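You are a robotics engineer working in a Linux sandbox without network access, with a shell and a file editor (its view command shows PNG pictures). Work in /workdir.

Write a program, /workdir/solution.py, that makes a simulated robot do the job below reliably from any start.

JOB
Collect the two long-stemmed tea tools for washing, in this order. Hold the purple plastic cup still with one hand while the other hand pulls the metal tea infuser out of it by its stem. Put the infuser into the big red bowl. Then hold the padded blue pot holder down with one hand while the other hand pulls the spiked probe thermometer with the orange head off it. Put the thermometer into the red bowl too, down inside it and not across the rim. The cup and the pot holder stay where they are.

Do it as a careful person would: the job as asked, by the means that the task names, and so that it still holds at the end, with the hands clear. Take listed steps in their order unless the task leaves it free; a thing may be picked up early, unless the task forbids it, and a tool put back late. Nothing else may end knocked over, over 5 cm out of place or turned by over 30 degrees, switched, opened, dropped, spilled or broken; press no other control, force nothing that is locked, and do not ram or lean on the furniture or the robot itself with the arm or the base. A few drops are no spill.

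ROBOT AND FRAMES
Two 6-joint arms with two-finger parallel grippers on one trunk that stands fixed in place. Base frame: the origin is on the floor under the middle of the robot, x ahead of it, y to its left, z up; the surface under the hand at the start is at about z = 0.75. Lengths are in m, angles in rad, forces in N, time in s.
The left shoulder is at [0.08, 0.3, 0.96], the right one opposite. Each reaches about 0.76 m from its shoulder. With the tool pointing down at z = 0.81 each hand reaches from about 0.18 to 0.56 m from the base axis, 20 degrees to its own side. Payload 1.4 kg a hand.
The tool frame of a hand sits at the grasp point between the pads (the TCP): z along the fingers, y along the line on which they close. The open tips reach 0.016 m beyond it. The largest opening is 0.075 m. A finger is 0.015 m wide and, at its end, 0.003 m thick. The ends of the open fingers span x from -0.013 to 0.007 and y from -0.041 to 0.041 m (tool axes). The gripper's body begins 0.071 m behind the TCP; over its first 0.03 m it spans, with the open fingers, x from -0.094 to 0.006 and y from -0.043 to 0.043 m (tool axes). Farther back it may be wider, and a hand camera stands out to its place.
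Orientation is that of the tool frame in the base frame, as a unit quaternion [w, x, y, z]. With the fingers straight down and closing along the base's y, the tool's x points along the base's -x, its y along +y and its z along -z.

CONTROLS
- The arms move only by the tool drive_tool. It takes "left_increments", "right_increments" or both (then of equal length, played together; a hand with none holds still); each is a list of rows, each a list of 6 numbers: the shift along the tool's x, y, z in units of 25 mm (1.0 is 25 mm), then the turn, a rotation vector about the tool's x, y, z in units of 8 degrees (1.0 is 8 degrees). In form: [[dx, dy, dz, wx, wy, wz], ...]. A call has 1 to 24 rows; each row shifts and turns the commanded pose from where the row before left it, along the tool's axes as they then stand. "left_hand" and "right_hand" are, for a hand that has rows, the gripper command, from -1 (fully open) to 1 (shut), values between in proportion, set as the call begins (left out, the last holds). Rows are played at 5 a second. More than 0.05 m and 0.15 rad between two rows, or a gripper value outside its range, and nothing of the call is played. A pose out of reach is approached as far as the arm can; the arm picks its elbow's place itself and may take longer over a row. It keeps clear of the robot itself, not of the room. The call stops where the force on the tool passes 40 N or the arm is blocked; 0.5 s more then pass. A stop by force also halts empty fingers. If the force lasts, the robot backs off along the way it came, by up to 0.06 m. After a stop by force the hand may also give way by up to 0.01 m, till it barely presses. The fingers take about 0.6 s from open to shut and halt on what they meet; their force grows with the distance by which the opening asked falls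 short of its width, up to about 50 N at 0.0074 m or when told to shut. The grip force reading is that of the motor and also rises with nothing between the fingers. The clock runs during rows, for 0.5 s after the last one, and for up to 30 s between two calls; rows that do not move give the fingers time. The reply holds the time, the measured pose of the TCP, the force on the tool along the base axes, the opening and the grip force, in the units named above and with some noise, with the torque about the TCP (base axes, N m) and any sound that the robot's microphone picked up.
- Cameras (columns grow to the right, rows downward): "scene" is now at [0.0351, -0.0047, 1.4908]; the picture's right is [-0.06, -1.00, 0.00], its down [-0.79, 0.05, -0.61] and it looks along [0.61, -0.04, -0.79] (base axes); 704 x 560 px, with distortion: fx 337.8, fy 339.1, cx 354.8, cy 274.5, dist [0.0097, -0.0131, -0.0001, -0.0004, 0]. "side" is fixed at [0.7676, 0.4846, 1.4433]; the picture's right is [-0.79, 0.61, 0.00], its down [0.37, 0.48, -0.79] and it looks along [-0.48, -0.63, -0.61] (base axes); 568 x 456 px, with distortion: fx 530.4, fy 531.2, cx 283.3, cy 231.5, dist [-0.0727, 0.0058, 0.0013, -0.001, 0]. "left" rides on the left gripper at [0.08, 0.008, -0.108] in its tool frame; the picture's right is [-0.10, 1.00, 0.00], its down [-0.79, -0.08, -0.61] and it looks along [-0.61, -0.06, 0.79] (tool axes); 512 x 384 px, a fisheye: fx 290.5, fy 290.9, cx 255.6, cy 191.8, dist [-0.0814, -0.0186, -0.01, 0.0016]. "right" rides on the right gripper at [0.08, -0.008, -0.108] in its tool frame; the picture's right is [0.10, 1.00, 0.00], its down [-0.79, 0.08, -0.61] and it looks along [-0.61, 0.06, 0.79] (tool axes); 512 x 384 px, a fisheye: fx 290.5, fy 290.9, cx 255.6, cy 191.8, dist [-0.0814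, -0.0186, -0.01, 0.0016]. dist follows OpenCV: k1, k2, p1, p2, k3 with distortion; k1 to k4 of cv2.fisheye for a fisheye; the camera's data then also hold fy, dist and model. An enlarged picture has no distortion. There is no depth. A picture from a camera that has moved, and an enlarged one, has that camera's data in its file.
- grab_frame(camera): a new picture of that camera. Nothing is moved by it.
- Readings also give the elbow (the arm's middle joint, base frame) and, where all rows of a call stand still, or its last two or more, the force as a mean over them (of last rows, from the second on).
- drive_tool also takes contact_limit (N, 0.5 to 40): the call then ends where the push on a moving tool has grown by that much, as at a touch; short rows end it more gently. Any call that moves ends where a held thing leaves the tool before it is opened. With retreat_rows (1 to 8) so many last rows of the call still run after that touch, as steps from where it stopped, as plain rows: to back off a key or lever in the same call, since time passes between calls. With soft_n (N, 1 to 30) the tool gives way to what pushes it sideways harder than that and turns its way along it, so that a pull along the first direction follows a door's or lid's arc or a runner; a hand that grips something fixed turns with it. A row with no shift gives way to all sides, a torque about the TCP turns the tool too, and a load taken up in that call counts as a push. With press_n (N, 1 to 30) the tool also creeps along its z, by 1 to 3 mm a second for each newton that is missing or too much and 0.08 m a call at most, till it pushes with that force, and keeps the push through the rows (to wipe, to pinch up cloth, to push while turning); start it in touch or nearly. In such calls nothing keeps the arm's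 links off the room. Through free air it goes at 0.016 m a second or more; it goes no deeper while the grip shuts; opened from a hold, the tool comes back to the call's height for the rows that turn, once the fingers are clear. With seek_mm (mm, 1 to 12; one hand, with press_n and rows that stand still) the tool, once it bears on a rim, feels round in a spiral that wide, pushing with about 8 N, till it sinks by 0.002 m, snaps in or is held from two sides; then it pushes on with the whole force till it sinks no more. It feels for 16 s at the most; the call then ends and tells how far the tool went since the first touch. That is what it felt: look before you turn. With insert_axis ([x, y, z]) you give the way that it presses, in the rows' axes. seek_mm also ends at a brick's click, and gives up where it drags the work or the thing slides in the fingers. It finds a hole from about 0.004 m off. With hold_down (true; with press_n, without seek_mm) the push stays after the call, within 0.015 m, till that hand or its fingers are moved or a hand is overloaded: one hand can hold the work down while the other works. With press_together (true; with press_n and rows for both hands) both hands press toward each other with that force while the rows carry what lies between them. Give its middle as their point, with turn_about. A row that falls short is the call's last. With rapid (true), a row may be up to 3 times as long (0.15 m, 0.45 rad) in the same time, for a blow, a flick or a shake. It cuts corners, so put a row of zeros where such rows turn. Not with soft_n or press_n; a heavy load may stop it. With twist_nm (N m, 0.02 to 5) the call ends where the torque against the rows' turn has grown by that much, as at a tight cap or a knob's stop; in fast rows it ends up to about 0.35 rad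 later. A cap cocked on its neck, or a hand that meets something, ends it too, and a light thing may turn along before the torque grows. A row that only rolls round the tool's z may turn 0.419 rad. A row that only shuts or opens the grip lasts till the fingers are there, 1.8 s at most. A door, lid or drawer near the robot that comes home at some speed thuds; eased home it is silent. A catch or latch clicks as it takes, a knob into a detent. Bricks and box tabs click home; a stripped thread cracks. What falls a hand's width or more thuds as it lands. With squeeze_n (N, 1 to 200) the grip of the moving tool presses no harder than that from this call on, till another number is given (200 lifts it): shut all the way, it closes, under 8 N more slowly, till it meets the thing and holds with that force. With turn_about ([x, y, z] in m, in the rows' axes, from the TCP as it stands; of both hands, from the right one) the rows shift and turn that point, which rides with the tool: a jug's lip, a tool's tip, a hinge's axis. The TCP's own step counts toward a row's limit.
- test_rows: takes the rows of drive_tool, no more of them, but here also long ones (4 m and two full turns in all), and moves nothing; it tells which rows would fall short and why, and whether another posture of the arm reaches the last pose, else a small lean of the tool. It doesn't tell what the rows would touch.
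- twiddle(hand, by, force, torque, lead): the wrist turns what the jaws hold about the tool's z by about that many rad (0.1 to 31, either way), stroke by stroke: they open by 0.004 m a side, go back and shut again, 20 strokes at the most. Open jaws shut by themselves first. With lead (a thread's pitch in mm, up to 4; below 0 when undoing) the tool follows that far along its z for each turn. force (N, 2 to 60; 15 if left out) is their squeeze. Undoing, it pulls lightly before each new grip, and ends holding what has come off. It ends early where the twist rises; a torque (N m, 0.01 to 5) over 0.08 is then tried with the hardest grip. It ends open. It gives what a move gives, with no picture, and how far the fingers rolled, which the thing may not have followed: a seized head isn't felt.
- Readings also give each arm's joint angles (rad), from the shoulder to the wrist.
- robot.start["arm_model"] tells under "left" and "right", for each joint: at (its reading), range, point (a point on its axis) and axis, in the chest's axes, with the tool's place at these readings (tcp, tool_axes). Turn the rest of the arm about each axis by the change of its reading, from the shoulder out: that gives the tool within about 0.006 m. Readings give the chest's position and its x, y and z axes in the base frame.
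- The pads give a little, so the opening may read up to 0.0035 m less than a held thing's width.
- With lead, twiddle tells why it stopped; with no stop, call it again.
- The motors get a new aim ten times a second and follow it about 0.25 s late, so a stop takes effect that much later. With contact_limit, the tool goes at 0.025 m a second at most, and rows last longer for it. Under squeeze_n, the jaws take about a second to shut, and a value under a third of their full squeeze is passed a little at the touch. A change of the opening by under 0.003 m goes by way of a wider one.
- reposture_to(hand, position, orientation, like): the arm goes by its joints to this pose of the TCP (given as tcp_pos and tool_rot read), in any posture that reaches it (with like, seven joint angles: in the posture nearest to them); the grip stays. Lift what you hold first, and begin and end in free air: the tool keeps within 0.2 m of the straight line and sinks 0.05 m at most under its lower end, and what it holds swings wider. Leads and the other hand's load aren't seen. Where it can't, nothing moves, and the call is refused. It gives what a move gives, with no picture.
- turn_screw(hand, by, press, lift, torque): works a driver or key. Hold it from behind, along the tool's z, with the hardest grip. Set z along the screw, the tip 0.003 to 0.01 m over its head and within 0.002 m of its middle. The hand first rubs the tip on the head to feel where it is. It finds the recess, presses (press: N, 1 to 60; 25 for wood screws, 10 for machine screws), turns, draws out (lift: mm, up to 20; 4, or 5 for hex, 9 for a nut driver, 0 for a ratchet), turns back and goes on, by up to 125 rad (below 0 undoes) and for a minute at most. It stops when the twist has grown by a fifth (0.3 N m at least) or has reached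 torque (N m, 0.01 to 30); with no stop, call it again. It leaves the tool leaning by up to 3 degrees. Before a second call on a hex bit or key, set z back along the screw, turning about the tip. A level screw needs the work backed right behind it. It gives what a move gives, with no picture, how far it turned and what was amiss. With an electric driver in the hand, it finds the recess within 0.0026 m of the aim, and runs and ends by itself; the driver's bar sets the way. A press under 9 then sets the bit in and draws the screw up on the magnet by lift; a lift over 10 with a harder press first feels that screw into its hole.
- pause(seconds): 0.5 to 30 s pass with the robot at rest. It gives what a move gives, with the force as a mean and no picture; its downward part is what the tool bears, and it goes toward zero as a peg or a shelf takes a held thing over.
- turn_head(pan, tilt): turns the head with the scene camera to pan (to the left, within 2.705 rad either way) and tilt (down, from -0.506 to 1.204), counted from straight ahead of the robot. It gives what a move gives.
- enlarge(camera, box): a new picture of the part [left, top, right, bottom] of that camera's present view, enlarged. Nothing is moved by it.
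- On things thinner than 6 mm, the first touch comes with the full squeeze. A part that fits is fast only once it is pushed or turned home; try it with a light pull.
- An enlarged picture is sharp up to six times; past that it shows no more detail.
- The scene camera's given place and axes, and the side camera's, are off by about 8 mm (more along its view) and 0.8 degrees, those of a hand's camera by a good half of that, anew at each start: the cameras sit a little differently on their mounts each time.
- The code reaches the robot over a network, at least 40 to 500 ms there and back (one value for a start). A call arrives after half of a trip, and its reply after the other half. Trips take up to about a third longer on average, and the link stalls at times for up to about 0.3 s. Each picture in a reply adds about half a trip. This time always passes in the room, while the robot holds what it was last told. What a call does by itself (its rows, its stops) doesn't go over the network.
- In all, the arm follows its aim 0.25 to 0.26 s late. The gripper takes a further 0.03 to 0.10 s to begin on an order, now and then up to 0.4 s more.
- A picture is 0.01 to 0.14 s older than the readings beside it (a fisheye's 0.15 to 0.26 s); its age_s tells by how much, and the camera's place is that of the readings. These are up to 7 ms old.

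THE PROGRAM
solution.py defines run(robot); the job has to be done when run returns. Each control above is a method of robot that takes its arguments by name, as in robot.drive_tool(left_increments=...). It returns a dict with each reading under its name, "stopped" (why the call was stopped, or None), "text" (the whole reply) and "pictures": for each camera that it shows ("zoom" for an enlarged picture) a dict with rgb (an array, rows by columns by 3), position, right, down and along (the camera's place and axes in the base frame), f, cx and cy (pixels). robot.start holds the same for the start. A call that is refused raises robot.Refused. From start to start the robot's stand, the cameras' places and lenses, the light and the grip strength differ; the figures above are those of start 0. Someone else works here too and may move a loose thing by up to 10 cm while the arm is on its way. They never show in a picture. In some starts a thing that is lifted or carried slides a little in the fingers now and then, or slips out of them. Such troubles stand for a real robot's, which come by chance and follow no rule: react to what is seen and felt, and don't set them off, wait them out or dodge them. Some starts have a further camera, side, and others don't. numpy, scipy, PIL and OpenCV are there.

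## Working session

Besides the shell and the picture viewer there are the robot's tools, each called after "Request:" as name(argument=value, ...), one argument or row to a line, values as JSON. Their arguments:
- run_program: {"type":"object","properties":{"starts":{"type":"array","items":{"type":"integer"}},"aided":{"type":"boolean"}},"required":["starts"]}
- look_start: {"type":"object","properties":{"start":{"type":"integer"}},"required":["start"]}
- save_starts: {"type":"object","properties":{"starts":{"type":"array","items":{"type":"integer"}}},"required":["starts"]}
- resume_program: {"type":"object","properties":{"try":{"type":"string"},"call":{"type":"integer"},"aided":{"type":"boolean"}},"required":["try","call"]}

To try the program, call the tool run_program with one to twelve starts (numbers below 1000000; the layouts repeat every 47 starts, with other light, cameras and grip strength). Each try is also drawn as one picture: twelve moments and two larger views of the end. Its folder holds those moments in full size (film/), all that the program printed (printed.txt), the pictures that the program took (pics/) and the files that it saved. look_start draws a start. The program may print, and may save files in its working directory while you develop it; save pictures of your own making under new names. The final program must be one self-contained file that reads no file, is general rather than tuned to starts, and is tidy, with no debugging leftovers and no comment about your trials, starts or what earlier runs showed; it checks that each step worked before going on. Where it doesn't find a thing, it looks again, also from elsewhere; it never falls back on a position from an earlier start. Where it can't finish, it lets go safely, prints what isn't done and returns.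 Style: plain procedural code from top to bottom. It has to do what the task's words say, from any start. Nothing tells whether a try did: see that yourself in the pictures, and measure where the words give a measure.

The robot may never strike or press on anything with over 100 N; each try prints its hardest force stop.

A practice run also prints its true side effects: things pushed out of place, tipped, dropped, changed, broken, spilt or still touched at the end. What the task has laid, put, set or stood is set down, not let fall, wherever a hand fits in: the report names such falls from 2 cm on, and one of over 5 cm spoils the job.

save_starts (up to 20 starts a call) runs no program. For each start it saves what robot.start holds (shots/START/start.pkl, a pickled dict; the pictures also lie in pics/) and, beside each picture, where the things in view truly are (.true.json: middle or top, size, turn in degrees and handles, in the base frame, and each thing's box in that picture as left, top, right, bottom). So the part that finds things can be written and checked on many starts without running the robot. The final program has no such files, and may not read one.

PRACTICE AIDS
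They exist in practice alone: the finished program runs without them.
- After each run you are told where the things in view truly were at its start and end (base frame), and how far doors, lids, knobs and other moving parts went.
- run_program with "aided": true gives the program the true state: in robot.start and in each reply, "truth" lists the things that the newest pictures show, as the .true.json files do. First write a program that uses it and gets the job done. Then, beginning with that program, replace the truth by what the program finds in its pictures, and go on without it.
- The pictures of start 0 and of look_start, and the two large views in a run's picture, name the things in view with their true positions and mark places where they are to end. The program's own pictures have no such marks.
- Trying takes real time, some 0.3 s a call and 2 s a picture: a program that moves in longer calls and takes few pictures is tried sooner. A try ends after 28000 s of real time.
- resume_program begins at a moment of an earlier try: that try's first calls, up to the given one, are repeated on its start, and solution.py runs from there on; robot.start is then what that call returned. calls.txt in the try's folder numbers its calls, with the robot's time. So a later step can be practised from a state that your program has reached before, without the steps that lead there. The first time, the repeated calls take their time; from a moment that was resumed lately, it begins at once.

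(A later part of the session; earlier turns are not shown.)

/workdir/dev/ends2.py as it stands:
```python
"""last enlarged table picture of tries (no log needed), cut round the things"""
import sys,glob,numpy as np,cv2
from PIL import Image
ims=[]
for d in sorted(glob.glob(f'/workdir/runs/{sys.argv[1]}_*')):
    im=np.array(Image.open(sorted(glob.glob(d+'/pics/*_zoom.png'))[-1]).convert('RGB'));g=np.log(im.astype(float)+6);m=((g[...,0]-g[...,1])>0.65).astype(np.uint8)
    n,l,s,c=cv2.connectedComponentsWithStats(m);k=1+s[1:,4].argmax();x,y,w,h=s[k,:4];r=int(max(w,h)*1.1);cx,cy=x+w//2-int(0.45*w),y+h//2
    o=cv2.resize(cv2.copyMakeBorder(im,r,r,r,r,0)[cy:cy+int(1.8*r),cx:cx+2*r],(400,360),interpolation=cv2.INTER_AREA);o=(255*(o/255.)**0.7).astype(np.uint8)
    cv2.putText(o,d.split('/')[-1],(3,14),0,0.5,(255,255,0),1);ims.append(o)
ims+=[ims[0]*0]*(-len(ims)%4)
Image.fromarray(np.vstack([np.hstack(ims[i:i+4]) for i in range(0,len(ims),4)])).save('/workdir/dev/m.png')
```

View /workdir/dev/m.png

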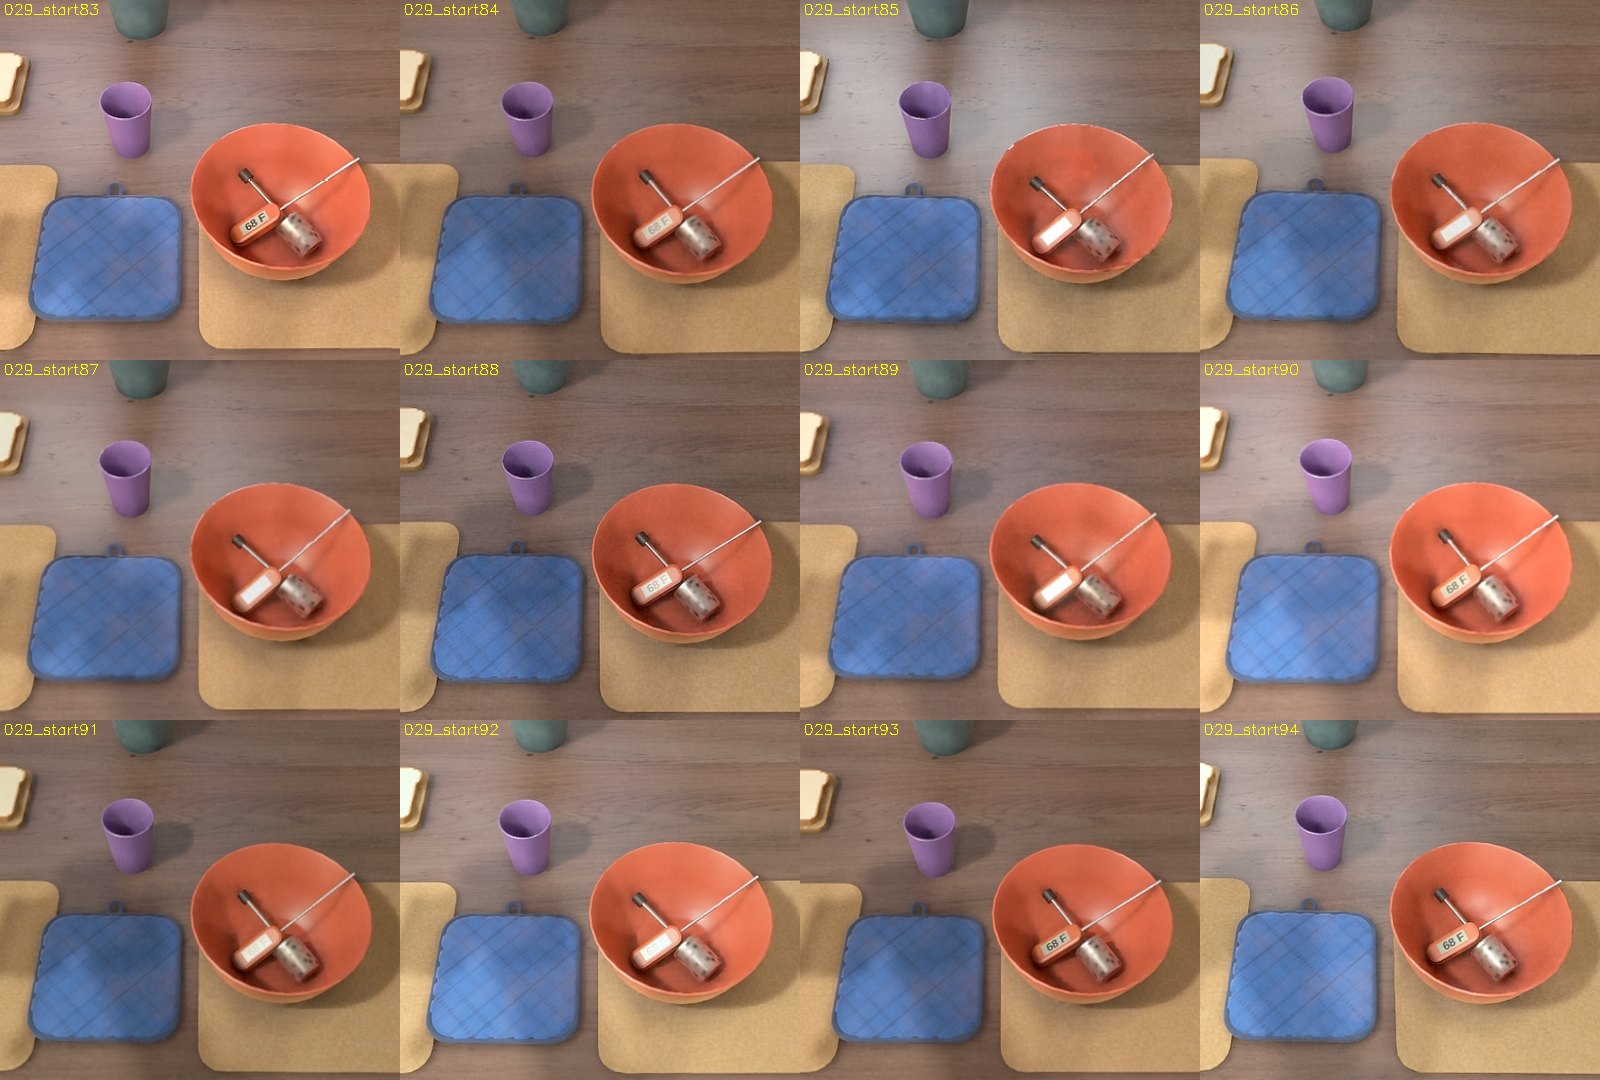

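Request:
run_program(
  starts=[2718,16180,98765,141421,223606,333333,424242,500001,612345,733330,864209,999999],
)

```text
start 2718: the program ran to its end; ended at 201 s after 87 calls; force stops 0; side effects: none; picture: runs/030_start2718/film.png
truly, at the start (base frame, m): purple plastic cup middle [0.61, 0.1, 0.798], turned -90.0 degrees; tea infuser middle [0.61, 0.1, 0.824], turned -90.0 degrees; popcorn bowl top [0.45, -0.1, 0.76], turned -90.0 degrees; pot holder middle [0.43, 0.119, 0.758], turned -90.0 degrees; probe thermometer middle [0.43, 0.106, 0.77], turned -90.0 degrees; popcorn bowl middle [0.45, -0.1, 0.805], turned -90.0 degrees; cork placemat middle [0.43, 0.4, 0.752], turned -90.0 degrees; cork placemat middle [0.43, -0.2, 0.752], turned -90.0 degrees; slice of bread middle [0.729, 0.336, 0.771]; bread board middle [0.73, 0.395, 0.757], turned -90.0 degrees; slice of bread middle [0.729, 0.454, 0.771]
truly, at the end (base frame, m): purple plastic cup middle [0.611, 0.1, 0.798], turned -90.0 degrees; tea infuser middle [0.463, -0.1, 0.788], turned -99.0 degrees; popcorn bowl top [0.45, -0.1, 0.76], turned -90.0 degrees; pot holder middle [0.43, 0.117, 0.757], turned -90.0 degrees; probe thermometer middle [0.462, -0.123, 0.814], turned -67.0 degrees; popcorn bowl middle [0.45, -0.1, 0.805], turned -90.0 degrees; cork placemat middle [0.43, 0.401, 0.752], turned -90.0 degrees; cork placemat middle [0.43, -0.2, 0.752], turned -90.0 degrees
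The infuser is in the bowl.
The thermometer is in the bowl.

start 16180: the program ran to its end; ended at 242 s after 90 calls; force stops 0; side effects: none; picture: runs/030_start16180/film.png
truly, at the start (base frame, m): purple plastic cup middle [0.61, 0.15, 0.798], turned -90.0 degrees; tea infuser middle [0.61, 0.15, 0.824], turned -90.0 degrees; popcorn bowl top [0.45, -0.05, 0.76], turned -90.0 degrees; pot holder middle [0.43, 0.169, 0.758], turned -90.0 degrees; probe thermometer middle [0.43, 0.156, 0.77], turned -90.0 degrees; popcorn bowl middle [0.45, -0.05, 0.805], turned -90.0 degrees; cork placemat middle [0.43, -0.15, 0.752], turned -90.0 degrees; cork placemat middle [0.43, 0.45, 0.752], turned -90.0 degrees; slice of bread middle [0.729, 0.386, 0.771]; bread board middle [0.73, 0.445, 0.757], turned -90.0 degrees; slice of bread middle [0.729, 0.504, 0.771]
truly, at the end (base frame, m): purple plastic cup middle [0.609, 0.149, 0.798], turned -90.0 degrees; tea infuser middle [0.459, -0.045, 0.789], turned -82.0 degrees; popcorn bowl top [0.45, -0.05, 0.76], turned -90.0 degrees; pot holder middle [0.432, 0.167, 0.757], turned -90.0 degrees; probe thermometer middle [0.463, -0.073, 0.814], turned -62.0 degrees; popcorn bowl middle [0.45, -0.05, 0.805], turned -90.0 degrees; cork placemat middle [0.43, 0.451, 0.752], turned -90.0 degrees; cork placemat middle [0.43, -0.15, 0.752], turned -90.0 degrees
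The infuser is in the bowl.
The thermometer is in the bowl.

start 98765: the program ran to its end; ended at 204 s after 91 calls; force stops 0; side effects: none; picture: runs/030_start98765/film.png
truly, at the start (base frame, m): purple plastic cup middle [0.66, 0.1, 0.798], turned -90.0 degrees; tea infuser middle [0.66, 0.1, 0.824], turned -90.0 degrees; popcorn bowl top [0.5, -0.1, 0.76], turned -90.0 degrees; pot holder middle [0.48, 0.119, 0.758], turned -90.0 degrees; probe thermometer middle [0.48, 0.106, 0.77], turned -90.0 degrees; popcorn bowl middle [0.5, -0.1, 0.805], turned -90.0 degrees; cork placemat middle [0.48, -0.2, 0.752], turned -90.0 degrees; cork placemat middle [0.48, 0.4, 0.752], turned -90.0 degrees; slice of bread middle [0.779, 0.336, 0.771]; bread board middle [0.78, 0.395, 0.757], turned -90.0 degrees; slice of bread middle [0.779, 0.454, 0.771]
truly, at the end (base frame, m): purple plastic cup middle [0.662, 0.1, 0.798], turned -91.0 degrees; tea infuser middle [0.509, -0.095, 0.789], turned -58.0 degrees; popcorn bowl top [0.5, -0.1, 0.76], turned -90.0 degrees; pot holder middle [0.481, 0.117, 0.757], turned -90.0 degrees; probe thermometer middle [0.511, -0.123, 0.814], turned -67.0 degrees; popcorn bowl middle [0.5, -0.1, 0.805], turned -90.0 degrees; cork placemat middle [0.48, 0.401, 0.752], turned -90.0 degrees; cork placemat middle [0.48, -0.2, 0.752], turned -90.0 degrees
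The infuser is in the bowl.
The thermometer is in the bowl.

start 141421: the program ran to its end; ended at 203 s after 90 calls; force stops 0; side effects: none; picture: runs/030_start141421/film.png
truly, at the start (base frame, m): purple plastic cup middle [0.61, 0.1, 0.798], turned -90.0 degrees; tea infuser middle [0.61, 0.1, 0.824], turned -90.0 degrees; popcorn bowl top [0.45, -0.1, 0.76], turned -90.0 degrees; pot holder middle [0.43, 0.119, 0.758], turned -90.0 degrees; probe thermometer middle [0.43, 0.106, 0.77], turned -90.0 degrees; popcorn bowl middle [0.45, -0.1, 0.805], turned -90.0 degrees; cork placemat middle [0.43, 0.4, 0.752], turned -90.0 degrees; cork placemat middle [0.43, -0.2, 0.752], turned -90.0 degrees; slice of bread middle [0.729, 0.336, 0.771]; bread board middle [0.73, 0.395, 0.757], turned -90.0 degrees; slice of bread middle [0.729, 0.454, 0.771]
truly, at the end (base frame, m): purple plastic cup middle [0.613, 0.1, 0.798], turned -91.0 degrees; tea infuser middle [0.459, -0.095, 0.789], turned -83.0 degrees; popcorn bowl top [0.45, -0.1, 0.76], turned -90.0 degrees; pot holder middle [0.429, 0.118, 0.757], turned -90.0 degrees; probe thermometer middle [0.462, -0.123, 0.814], turned -63.0 degrees; popcorn bowl middle [0.45, -0.1, 0.805], turned -90.0 degrees; cork placemat middle [0.43, 0.401, 0.752], turned -90.0 degrees; cork placemat middle [0.43, -0.2, 0.752], turned -90.0 degrees
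The infuser is in the bowl.
The thermometer is in the bowl.

start 223606: the program ran to its end; ended at 202 s after 94 calls; force stops 0; side effects: none; picture: runs/030_start223606/film.png
truly, at the start (base frame, m): purple plastic cup middle [0.61, 0.15, 0.798], turned -90.0 degrees; tea infuser middle [0.61, 0.15, 0.824], turned -90.0 degrees; popcorn bowl top [0.45, -0.05, 0.76], turned -90.0 degrees; pot holder middle [0.43, 0.169, 0.758], turned -90.0 degrees; probe thermometer middle [0.43, 0.156, 0.77], turned -90.0 degrees; popcorn bowl middle [0.45, -0.05, 0.805], turned -90.0 degrees; cork placemat middle [0.43, -0.15, 0.752], turned -90.0 degrees; cork placemat middle [0.43, 0.45, 0.752], turned -90.0 degrees; slice of bread middle [0.729, 0.386, 0.771]; bread board middle [0.73, 0.445, 0.757], turned -90.0 degrees; slice of bread middle [0.729, 0.504, 0.771]
truly, at the end (base frame, m): purple plastic cup middle [0.609, 0.15, 0.798], turned -90.0 degrees; tea infuser middle [0.457, -0.043, 0.789], turned -77.0 degrees; popcorn bowl top [0.45, -0.05, 0.76], turned -90.0 degrees; pot holder middle [0.43, 0.168, 0.757], turned -90.0 degrees; probe thermometer middle [0.46, -0.072, 0.814], turned -65.0 degrees; popcorn bowl middle [0.45, -0.05, 0.805], turned -90.0 degrees; cork placemat middle [0.43, 0.451, 0.752], turned -90.0 degrees; cork placemat middle [0.43, -0.15, 0.752], turned -90.0 degrees
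The infuser is in the bowl.
The thermometer is in the bowl.

start 333333: the program ran to its end; ended at 200 s after 90 calls; force stops 0; side effects: none; picture: runs/030_start333333/film.png
truly, at the start (base frame, m): purple plastic cup middle [0.61, 0.1, 0.798], turned -90.0 degrees; tea infuser middle [0.61, 0.1, 0.824], turned -90.0 degrees; popcorn bowl top [0.45, -0.1, 0.76], turned -90.0 degrees; pot holder middle [0.43, 0.119, 0.758], turned -90.0 degrees; probe thermometer middle [0.43, 0.106, 0.77], turned -90.0 degrees; popcorn bowl middle [0.45, -0.1, 0.805], turned -90.0 degrees; cork placemat middle [0.43, -0.2, 0.752], turned -90.0 degrees; cork placemat middle [0.43, 0.4, 0.752], turned -90.0 degrees; slice of bread middle [0.729, 0.336, 0.771]; bread board middle [0.73, 0.395, 0.757], turned -90.0 degrees; slice of bread middle [0.729, 0.454, 0.771]
truly, at the end (base frame, m): purple plastic cup middle [0.613, 0.1, 0.798], turned -91.0 degrees; tea infuser middle [0.457, -0.092, 0.789], turned -88.0 degrees; popcorn bowl top [0.45, -0.1, 0.76], turned -90.0 degrees; pot holder middle [0.431, 0.117, 0.757], turned -90.0 degrees; probe thermometer middle [0.461, -0.121, 0.814], turned -61.0 degrees; popcorn bowl middle [0.45, -0.1, 0.805], turned -90.0 degrees; cork placemat middle [0.43, 0.401, 0.752], turned -90.0 degrees; cork placemat middle [0.43, -0.2, 0.752], turned -90.0 degrees
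The infuser is in the bowl.
The thermometer is in the bowl.

start 424242: the program ran to its end; ended at 204 s after 88 calls; force stops 0; side effects: none; picture: runs/030_start424242/film.png
truly, at the start (base frame, m): purple plastic cup middle [0.61, 0.05, 0.798], turned -90.0 degrees; tea infuser middle [0.61, 0.05, 0.824], turned -90.0 degrees; popcorn bowl top [0.45, -0.15, 0.76], turned -90.0 degrees; pot holder middle [0.43, 0.069, 0.758], turned -90.0 degrees; probe thermometer middle [0.43, 0.056, 0.77], turned -90.0 degrees; popcorn bowl middle [0.45, -0.15, 0.805], turned -90.0 degrees; cork placemat middle [0.43, 0.35, 0.752], turned -90.0 degrees; cork placemat middle [0.43, -0.25, 0.752], turned -90.0 degrees; slice of bread middle [0.729, 0.286, 0.771]; bread board middle [0.73, 0.345, 0.757], turned -90.0 degrees; slice of bread middle [0.729, 0.404, 0.771]
truly, at the end (base frame, m): purple plastic cup middle [0.613, 0.05, 0.798], turned -90.0 degrees; tea infuser middle [0.46, -0.147, 0.788], turned 164.0 degrees; popcorn bowl top [0.45, -0.15, 0.76], turned -90.0 degrees; pot holder middle [0.43, 0.067, 0.757], turned -90.0 degrees; probe thermometer middle [0.461, -0.174, 0.814], turned -71.0 degrees; popcorn bowl middle [0.45, -0.15, 0.805], turned -90.0 degrees; cork placemat middle [0.43, 0.351, 0.752], turned -90.0 degrees; cork placemat middle [0.43, -0.25, 0.752], turned -90.0 degrees
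The infuser is in the bowl.
The thermometer is in the bowl.

start 500001: the program ran to its end; ended at 219 s after 88 calls; force stops 0; side effects: none; picture: runs/030_start500001/film.png
truly, at the start (base frame, m): purple plastic cup middle [0.61, 0.05, 0.798], turned -90.0 degrees; tea infuser middle [0.61, 0.05, 0.824], turned -90.0 degrees; popcorn bowl top [0.45, -0.15, 0.76], turned -90.0 degrees; pot holder middle [0.43, 0.069, 0.758], turned -90.0 degrees; probe thermometer middle [0.43, 0.056, 0.77], turned -90.0 degrees; popcorn bowl middle [0.45, -0.15, 0.805], turned -90.0 degrees; cork placemat middle [0.43, 0.35, 0.752], turned -90.0 degrees; cork placemat middle [0.43, -0.25, 0.752], turned -90.0 degrees; slice of bread middle [0.729, 0.286, 0.771]; bread board middle [0.73, 0.345, 0.757], turned -90.0 degrees; slice of bread middle [0.729, 0.404, 0.771]
truly, at the end (base frame, m): purple plastic cup middle [0.611, 0.05, 0.798], turned -90.0 degrees; tea infuser middle [0.461, -0.148, 0.788], turned -120.0 degrees; popcorn bowl top [0.45, -0.15, 0.76], turned -90.0 degrees; pot holder middle [0.431, 0.067, 0.757], turned -90.0 degrees; probe thermometer middle [0.462, -0.174, 0.814], turned -71.0 degrees; popcorn bowl middle [0.45, -0.15, 0.805], turned -90.0 degrees; cork placemat middle [0.43, 0.351, 0.752], turned -90.0 degrees; cork placemat middle [0.43, -0.25, 0.752], turned -90.0 degrees
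The infuser is in the bowl.
The thermometer is in the bowl.

start 612345: the program ran to its end; ended at 214 s after 95 calls; force stops 0; side effects: none; picture: runs/030_start612345/film.png
truly, at the start (base frame, m): purple plastic cup middle [0.61, 0.1, 0.798], turned -90.0 degrees; tea infuser middle [0.61, 0.1, 0.824], turned -90.0 degrees; popcorn bowl top [0.45, -0.1, 0.76], turned -90.0 degrees; pot holder middle [0.43, 0.119, 0.758], turned -90.0 degrees; probe thermometer middle [0.43, 0.106, 0.77], turned -90.0 degrees; popcorn bowl middle [0.45, -0.1, 0.805], turned -90.0 degrees; cork placemat middle [0.43, 0.4, 0.752], turned -90.0 degrees; cork placemat middle [0.43, -0.2, 0.752], turned -90.0 degrees; slice of bread middle [0.729, 0.336, 0.771]; bread board middle [0.73, 0.395, 0.757], turned -90.0 degrees; slice of bread middle [0.729, 0.454, 0.771]
truly, at the end (base frame, m): purple plastic cup middle [0.609, 0.099, 0.798], turned -90.0 degrees; tea infuser middle [0.46, -0.095, 0.789], turned -91.0 degrees; popcorn bowl top [0.45, -0.1, 0.76], turned -90.0 degrees; pot holder middle [0.43, 0.119, 0.757], turned -90.0 degrees; probe thermometer middle [0.462, -0.122, 0.814], turned -63.0 degrees; popcorn bowl middle [0.45, -0.1, 0.805], turned -90.0 degrees; cork placemat middle [0.43, 0.401, 0.752], turned -90.0 degrees; cork placemat middle [0.43, -0.2, 0.752], turned -90.0 degrees
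The infuser is in the bowl.
The thermometer is in the bowl.

start 733330: the program ran to its end; ended at 242 s after 90 calls; force stops 0; side effects: none; picture: runs/030_start733330/film.png
truly, at the start (base frame, m): purple plastic cup middle [0.66, 0.1, 0.798], turned -90.0 degrees; tea infuser middle [0.66, 0.1, 0.824], turned -90.0 degrees; popcorn bowl top [0.5, -0.1, 0.76], turned -90.0 degrees; pot holder middle [0.48, 0.119, 0.758], turned -90.0 degrees; probe thermometer middle [0.48, 0.106, 0.77], turned -90.0 degrees; popcorn bowl middle [0.5, -0.1, 0.805], turned -90.0 degrees; cork placemat middle [0.48, -0.2, 0.752], turned -90.0 degrees; cork placemat middle [0.48, 0.4, 0.752], turned -90.0 degrees; slice of bread middle [0.779, 0.336, 0.771]; bread board middle [0.78, 0.395, 0.757], turned -90.0 degrees; slice of bread middle [0.779, 0.454, 0.771]
truly, at the end (base frame, m): purple plastic cup middle [0.66, 0.099, 0.798], turned -90.0 degrees; tea infuser middle [0.509, -0.095, 0.789], turned -63.0 degrees; popcorn bowl top [0.5, -0.1, 0.76], turned -90.0 degrees; pot holder middle [0.481, 0.117, 0.757], turned -90.0 degrees; probe thermometer middle [0.513, -0.122, 0.814], turned -60.0 degrees; popcorn bowl middle [0.5, -0.1, 0.805], turned -90.0 degrees; cork placemat middle [0.48, 0.401, 0.752], turned -90.0 degrees; cork placemat middle [0.48, -0.2, 0.752], turned -90.0 degrees
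The infuser is in the bowl.
The thermometer is in the bowl.

start 864209: the program ran to its end; ended at 209 s after 87 calls; force stops 0; side effects: none; picture: runs/030_start864209/film.png
truly, at the start (base frame, m): purple plastic cup middle [0.61, 0.05, 0.798], turned -90.0 degrees; tea infuser middle [0.61, 0.05, 0.824], turned -90.0 degrees; popcorn bowl top [0.45, -0.15, 0.76], turned -90.0 degrees; pot holder middle [0.43, 0.069, 0.758], turned -90.0 degrees; probe thermometer middle [0.43, 0.056, 0.77], turned -90.0 degrees; popcorn bowl middle [0.45, -0.15, 0.805], turned -90.0 degrees; cork placemat middle [0.43, -0.25, 0.752], turned -90.0 degrees; cork placemat middle [0.43, 0.35, 0.752], turned -90.0 degrees; slice of bread middle [0.729, 0.286, 0.771]; bread board middle [0.73, 0.345, 0.757], turned -90.0 degrees; slice of bread middle [0.729, 0.404, 0.771]
truly, at the end (base frame, m): purple plastic cup middle [0.613, 0.05, 0.798], turned -91.0 degrees; tea infuser middle [0.46, -0.146, 0.788], turned -86.0 degrees; popcorn bowl top [0.45, -0.15, 0.76], turned -90.0 degrees; pot holder middle [0.431, 0.067, 0.757], turned -90.0 degrees; probe thermometer middle [0.46, -0.174, 0.814], turned -69.0 degrees; popcorn bowl middle [0.45, -0.15, 0.805], turned -90.0 degrees; cork placemat middle [0.43, 0.351, 0.752], turned -90.0 degrees; cork placemat middle [0.43, -0.25, 0.752], turned -90.0 degrees
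The infuser is in the bowl.
The thermometer is in the bowl.

start 999999: the program ran to its end; ended at 208 s after 89 calls; force stops 0; side effects: none; picture: runs/030_start999999/film.png
truly, at the start (base frame, m): purple plastic cup middle [0.61, 0.15, 0.798], turned -90.0 degrees; tea infuser middle [0.61, 0.15, 0.824], turned -90.0 degrees; popcorn bowl top [0.45, -0.05, 0.76], turned -90.0 degrees; pot holder middle [0.43, 0.169, 0.758], turned -90.0 degrees; probe thermometer middle [0.43, 0.156, 0.77], turned -90.0 degrees; popcorn bowl middle [0.45, -0.05, 0.805], turned -90.0 degrees; cork placemat middle [0.43, 0.45, 0.752], turned -90.0 degrees; cork placemat middle [0.43, -0.15, 0.752], turned -90.0 degrees; slice of bread middle [0.729, 0.386, 0.771]; bread board middle [0.73, 0.445, 0.757], turned -90.0 degrees; slice of bread middle [0.729, 0.504, 0.771]
truly, at the end (base frame, m): purple plastic cup middle [0.61, 0.15, 0.798], turned -90.0 degrees; tea infuser middle [0.459, -0.045, 0.789], turned -87.0 degrees; popcorn bowl top [0.45, -0.05, 0.76], turned -90.0 degrees; pot holder middle [0.43, 0.168, 0.757], turned -90.0 degrees; probe thermometer middle [0.462, -0.073, 0.814], turned -63.0 degrees; popcorn bowl middle [0.45, -0.05, 0.805], turned -90.0 degrees; cork placemat middle [0.43, 0.451, 0.752], turned -90.0 degrees; cork placemat middle [0.43, -0.15, 0.752], turned -90.0 degrees
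The infuser is in the bowl.
The thermometer is in the bowl.
```

```bash
cd /workdir && python3 dev/ends2.py 030; head -c 1500 runs/030_start2718/calls.txt; echo; grep -m3 -n "squeeze" runs/030_start2718/calls.txt | cut -c1-300; for d in runs/028_* runs/029_* runs/030_*; do echo "$(basename $d) $(grep -c squeeze $d/calls.txt) $(grep -c Trouble $d/printed.txt)"; done | awk '{print $2,$3}' | sort | uniq -c; md5sum solution.py runs/030_start999999/solution.py
```

```text
1 2.1 s turn_head
2 2.2 s grab_frame
3 5.5 s drive_tool
4 8.8 s drive_tool
5 10.9 s drive_tool
6 12.8 s drive_tool
7 12.9 s enlarge
8 14.0 s enlarge
9 16.3 s drive_tool
10 20.4 s drive_tool
11 20.6 s grab_frame
12 22.2 s drive_tool
13 25.1 s drive_tool
14 25.2 s grab_frame
15 36.1 s drive_tool
16 36.2 s grab_frame
17 42.0 s drive_tool
18 42.2 s grab_frame
19 44.6 s drive_tool
20 44.8 s grab_frame
21 47.5 s drive_tool
22 48.9 s drive_tool
23 51.1 s drive_tool
24 51.3 s grab_frame
25 53.8 s drive_tool
26 56.6 s drive_tool
27 56.7 s grab_frame
28 59.4 s drive_tool
29 61.8 s drive_tool
30 67.0 s drive_tool
31 68.5 s drive_tool
32 71.5 s drive_tool
33 75.8 s drive_tool
34 83.9 s drive_tool
35 84.0 s grab_frame
36 86.8 s drive_tool
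37 87.0 s grab_frame
38 88.9 s drive_tool
39 90.3 s drive_tool
40 91.7 s drive_tool
41 93.2 s drive_tool
42 94.6 s drive_tool
43 96.0 s drive_tool
44 97.5 s drive_tool
45 98.7 s drive_tool
46 100.1 s drive_tool
47 103.8 s drive_tool
48 107.7 s drive_tool
49 107.8 s enlarge
50 109.3 s enlarge
51 118.6 s drive_tool
52 124.2 s drive_tool
53 124.3 s grab_frame
54 124.9 s enlarge
55 128.1 s drive_tool
56 131.5 s drive_tool
57 134.6 s drive_tool
58 138.9 s drive_tool
59 139.1 s grab_frame
60 141.0 s drive_tool
61 141.2 s grab_frame
62 144.2 s drive_tool
63 147.2 s drive_tool
64 147.3 s grab_frame
65 150.6 s drive_tool
66 154.8 s drive_tool
67 158.3 s drive_tool
68 163.9 s drive_tool
69 172.4 s drive_tool
70 172.6 s grab_frame
71 175.0 s drive_tool
72 175.1 s g
     35 0 0
      1 0 1
e68c768381177d5046547dd7c07cc203  solution.py
e68c768381177d5046547dd7c07cc203  runs/030_start999999/solution.py
```

View /workdir/dev/m.png

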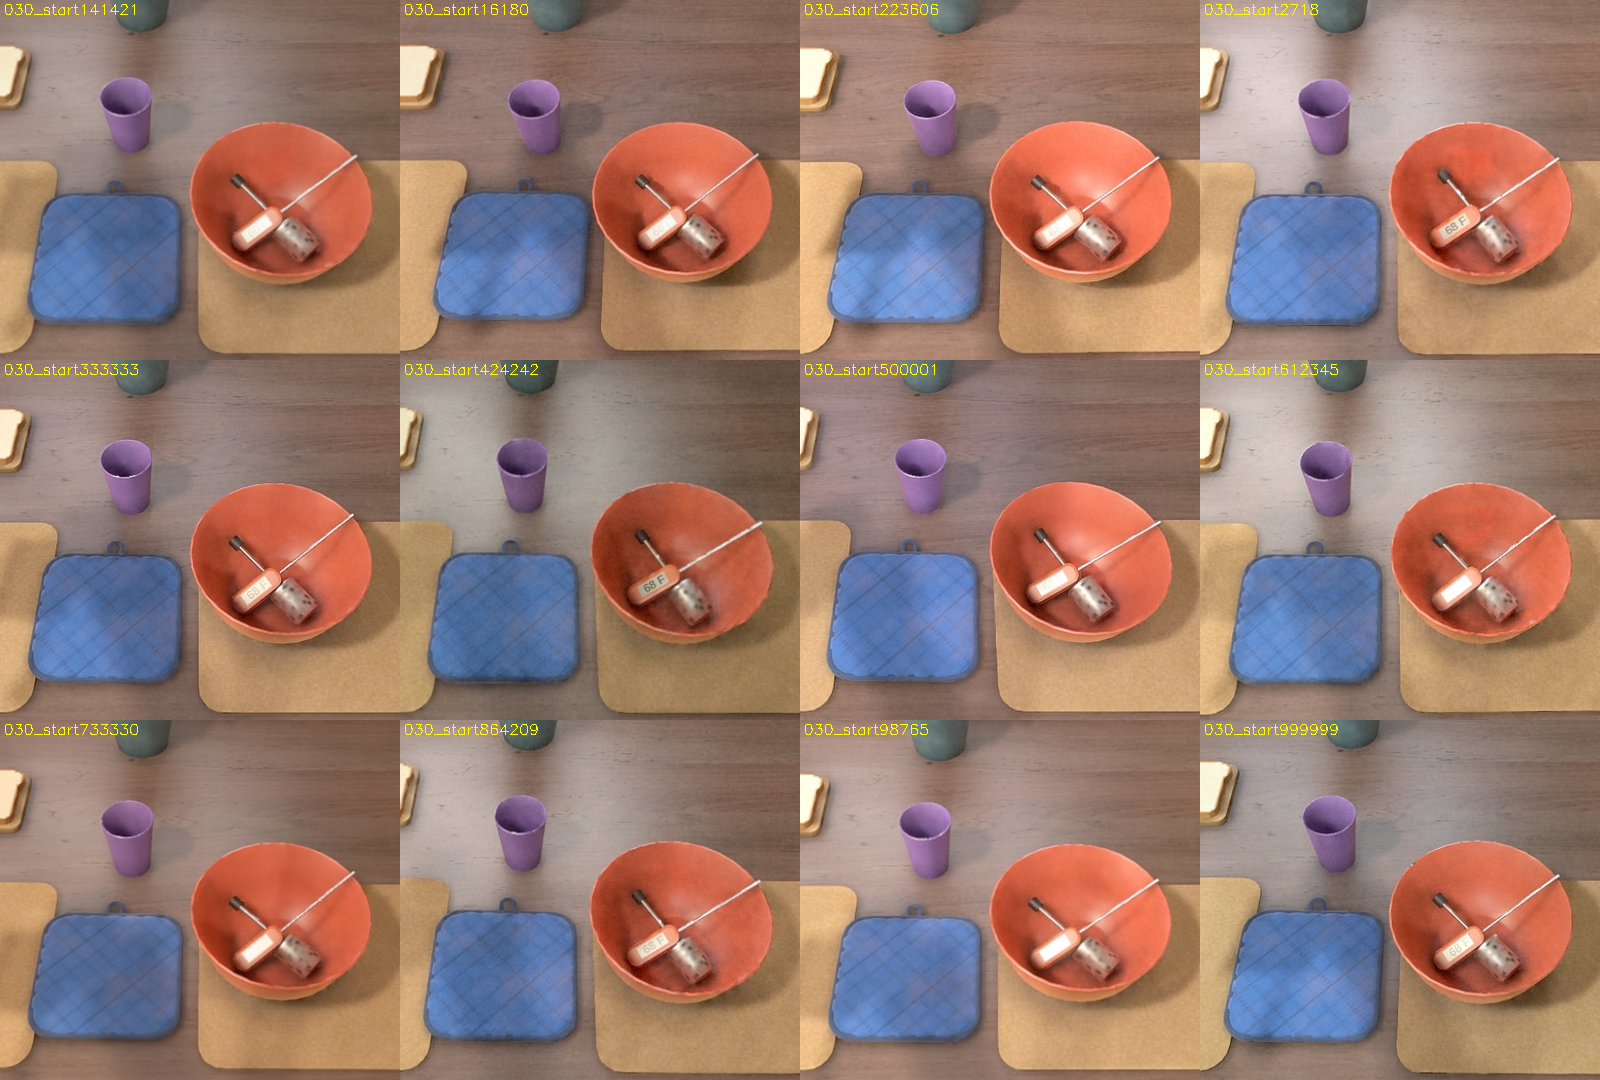

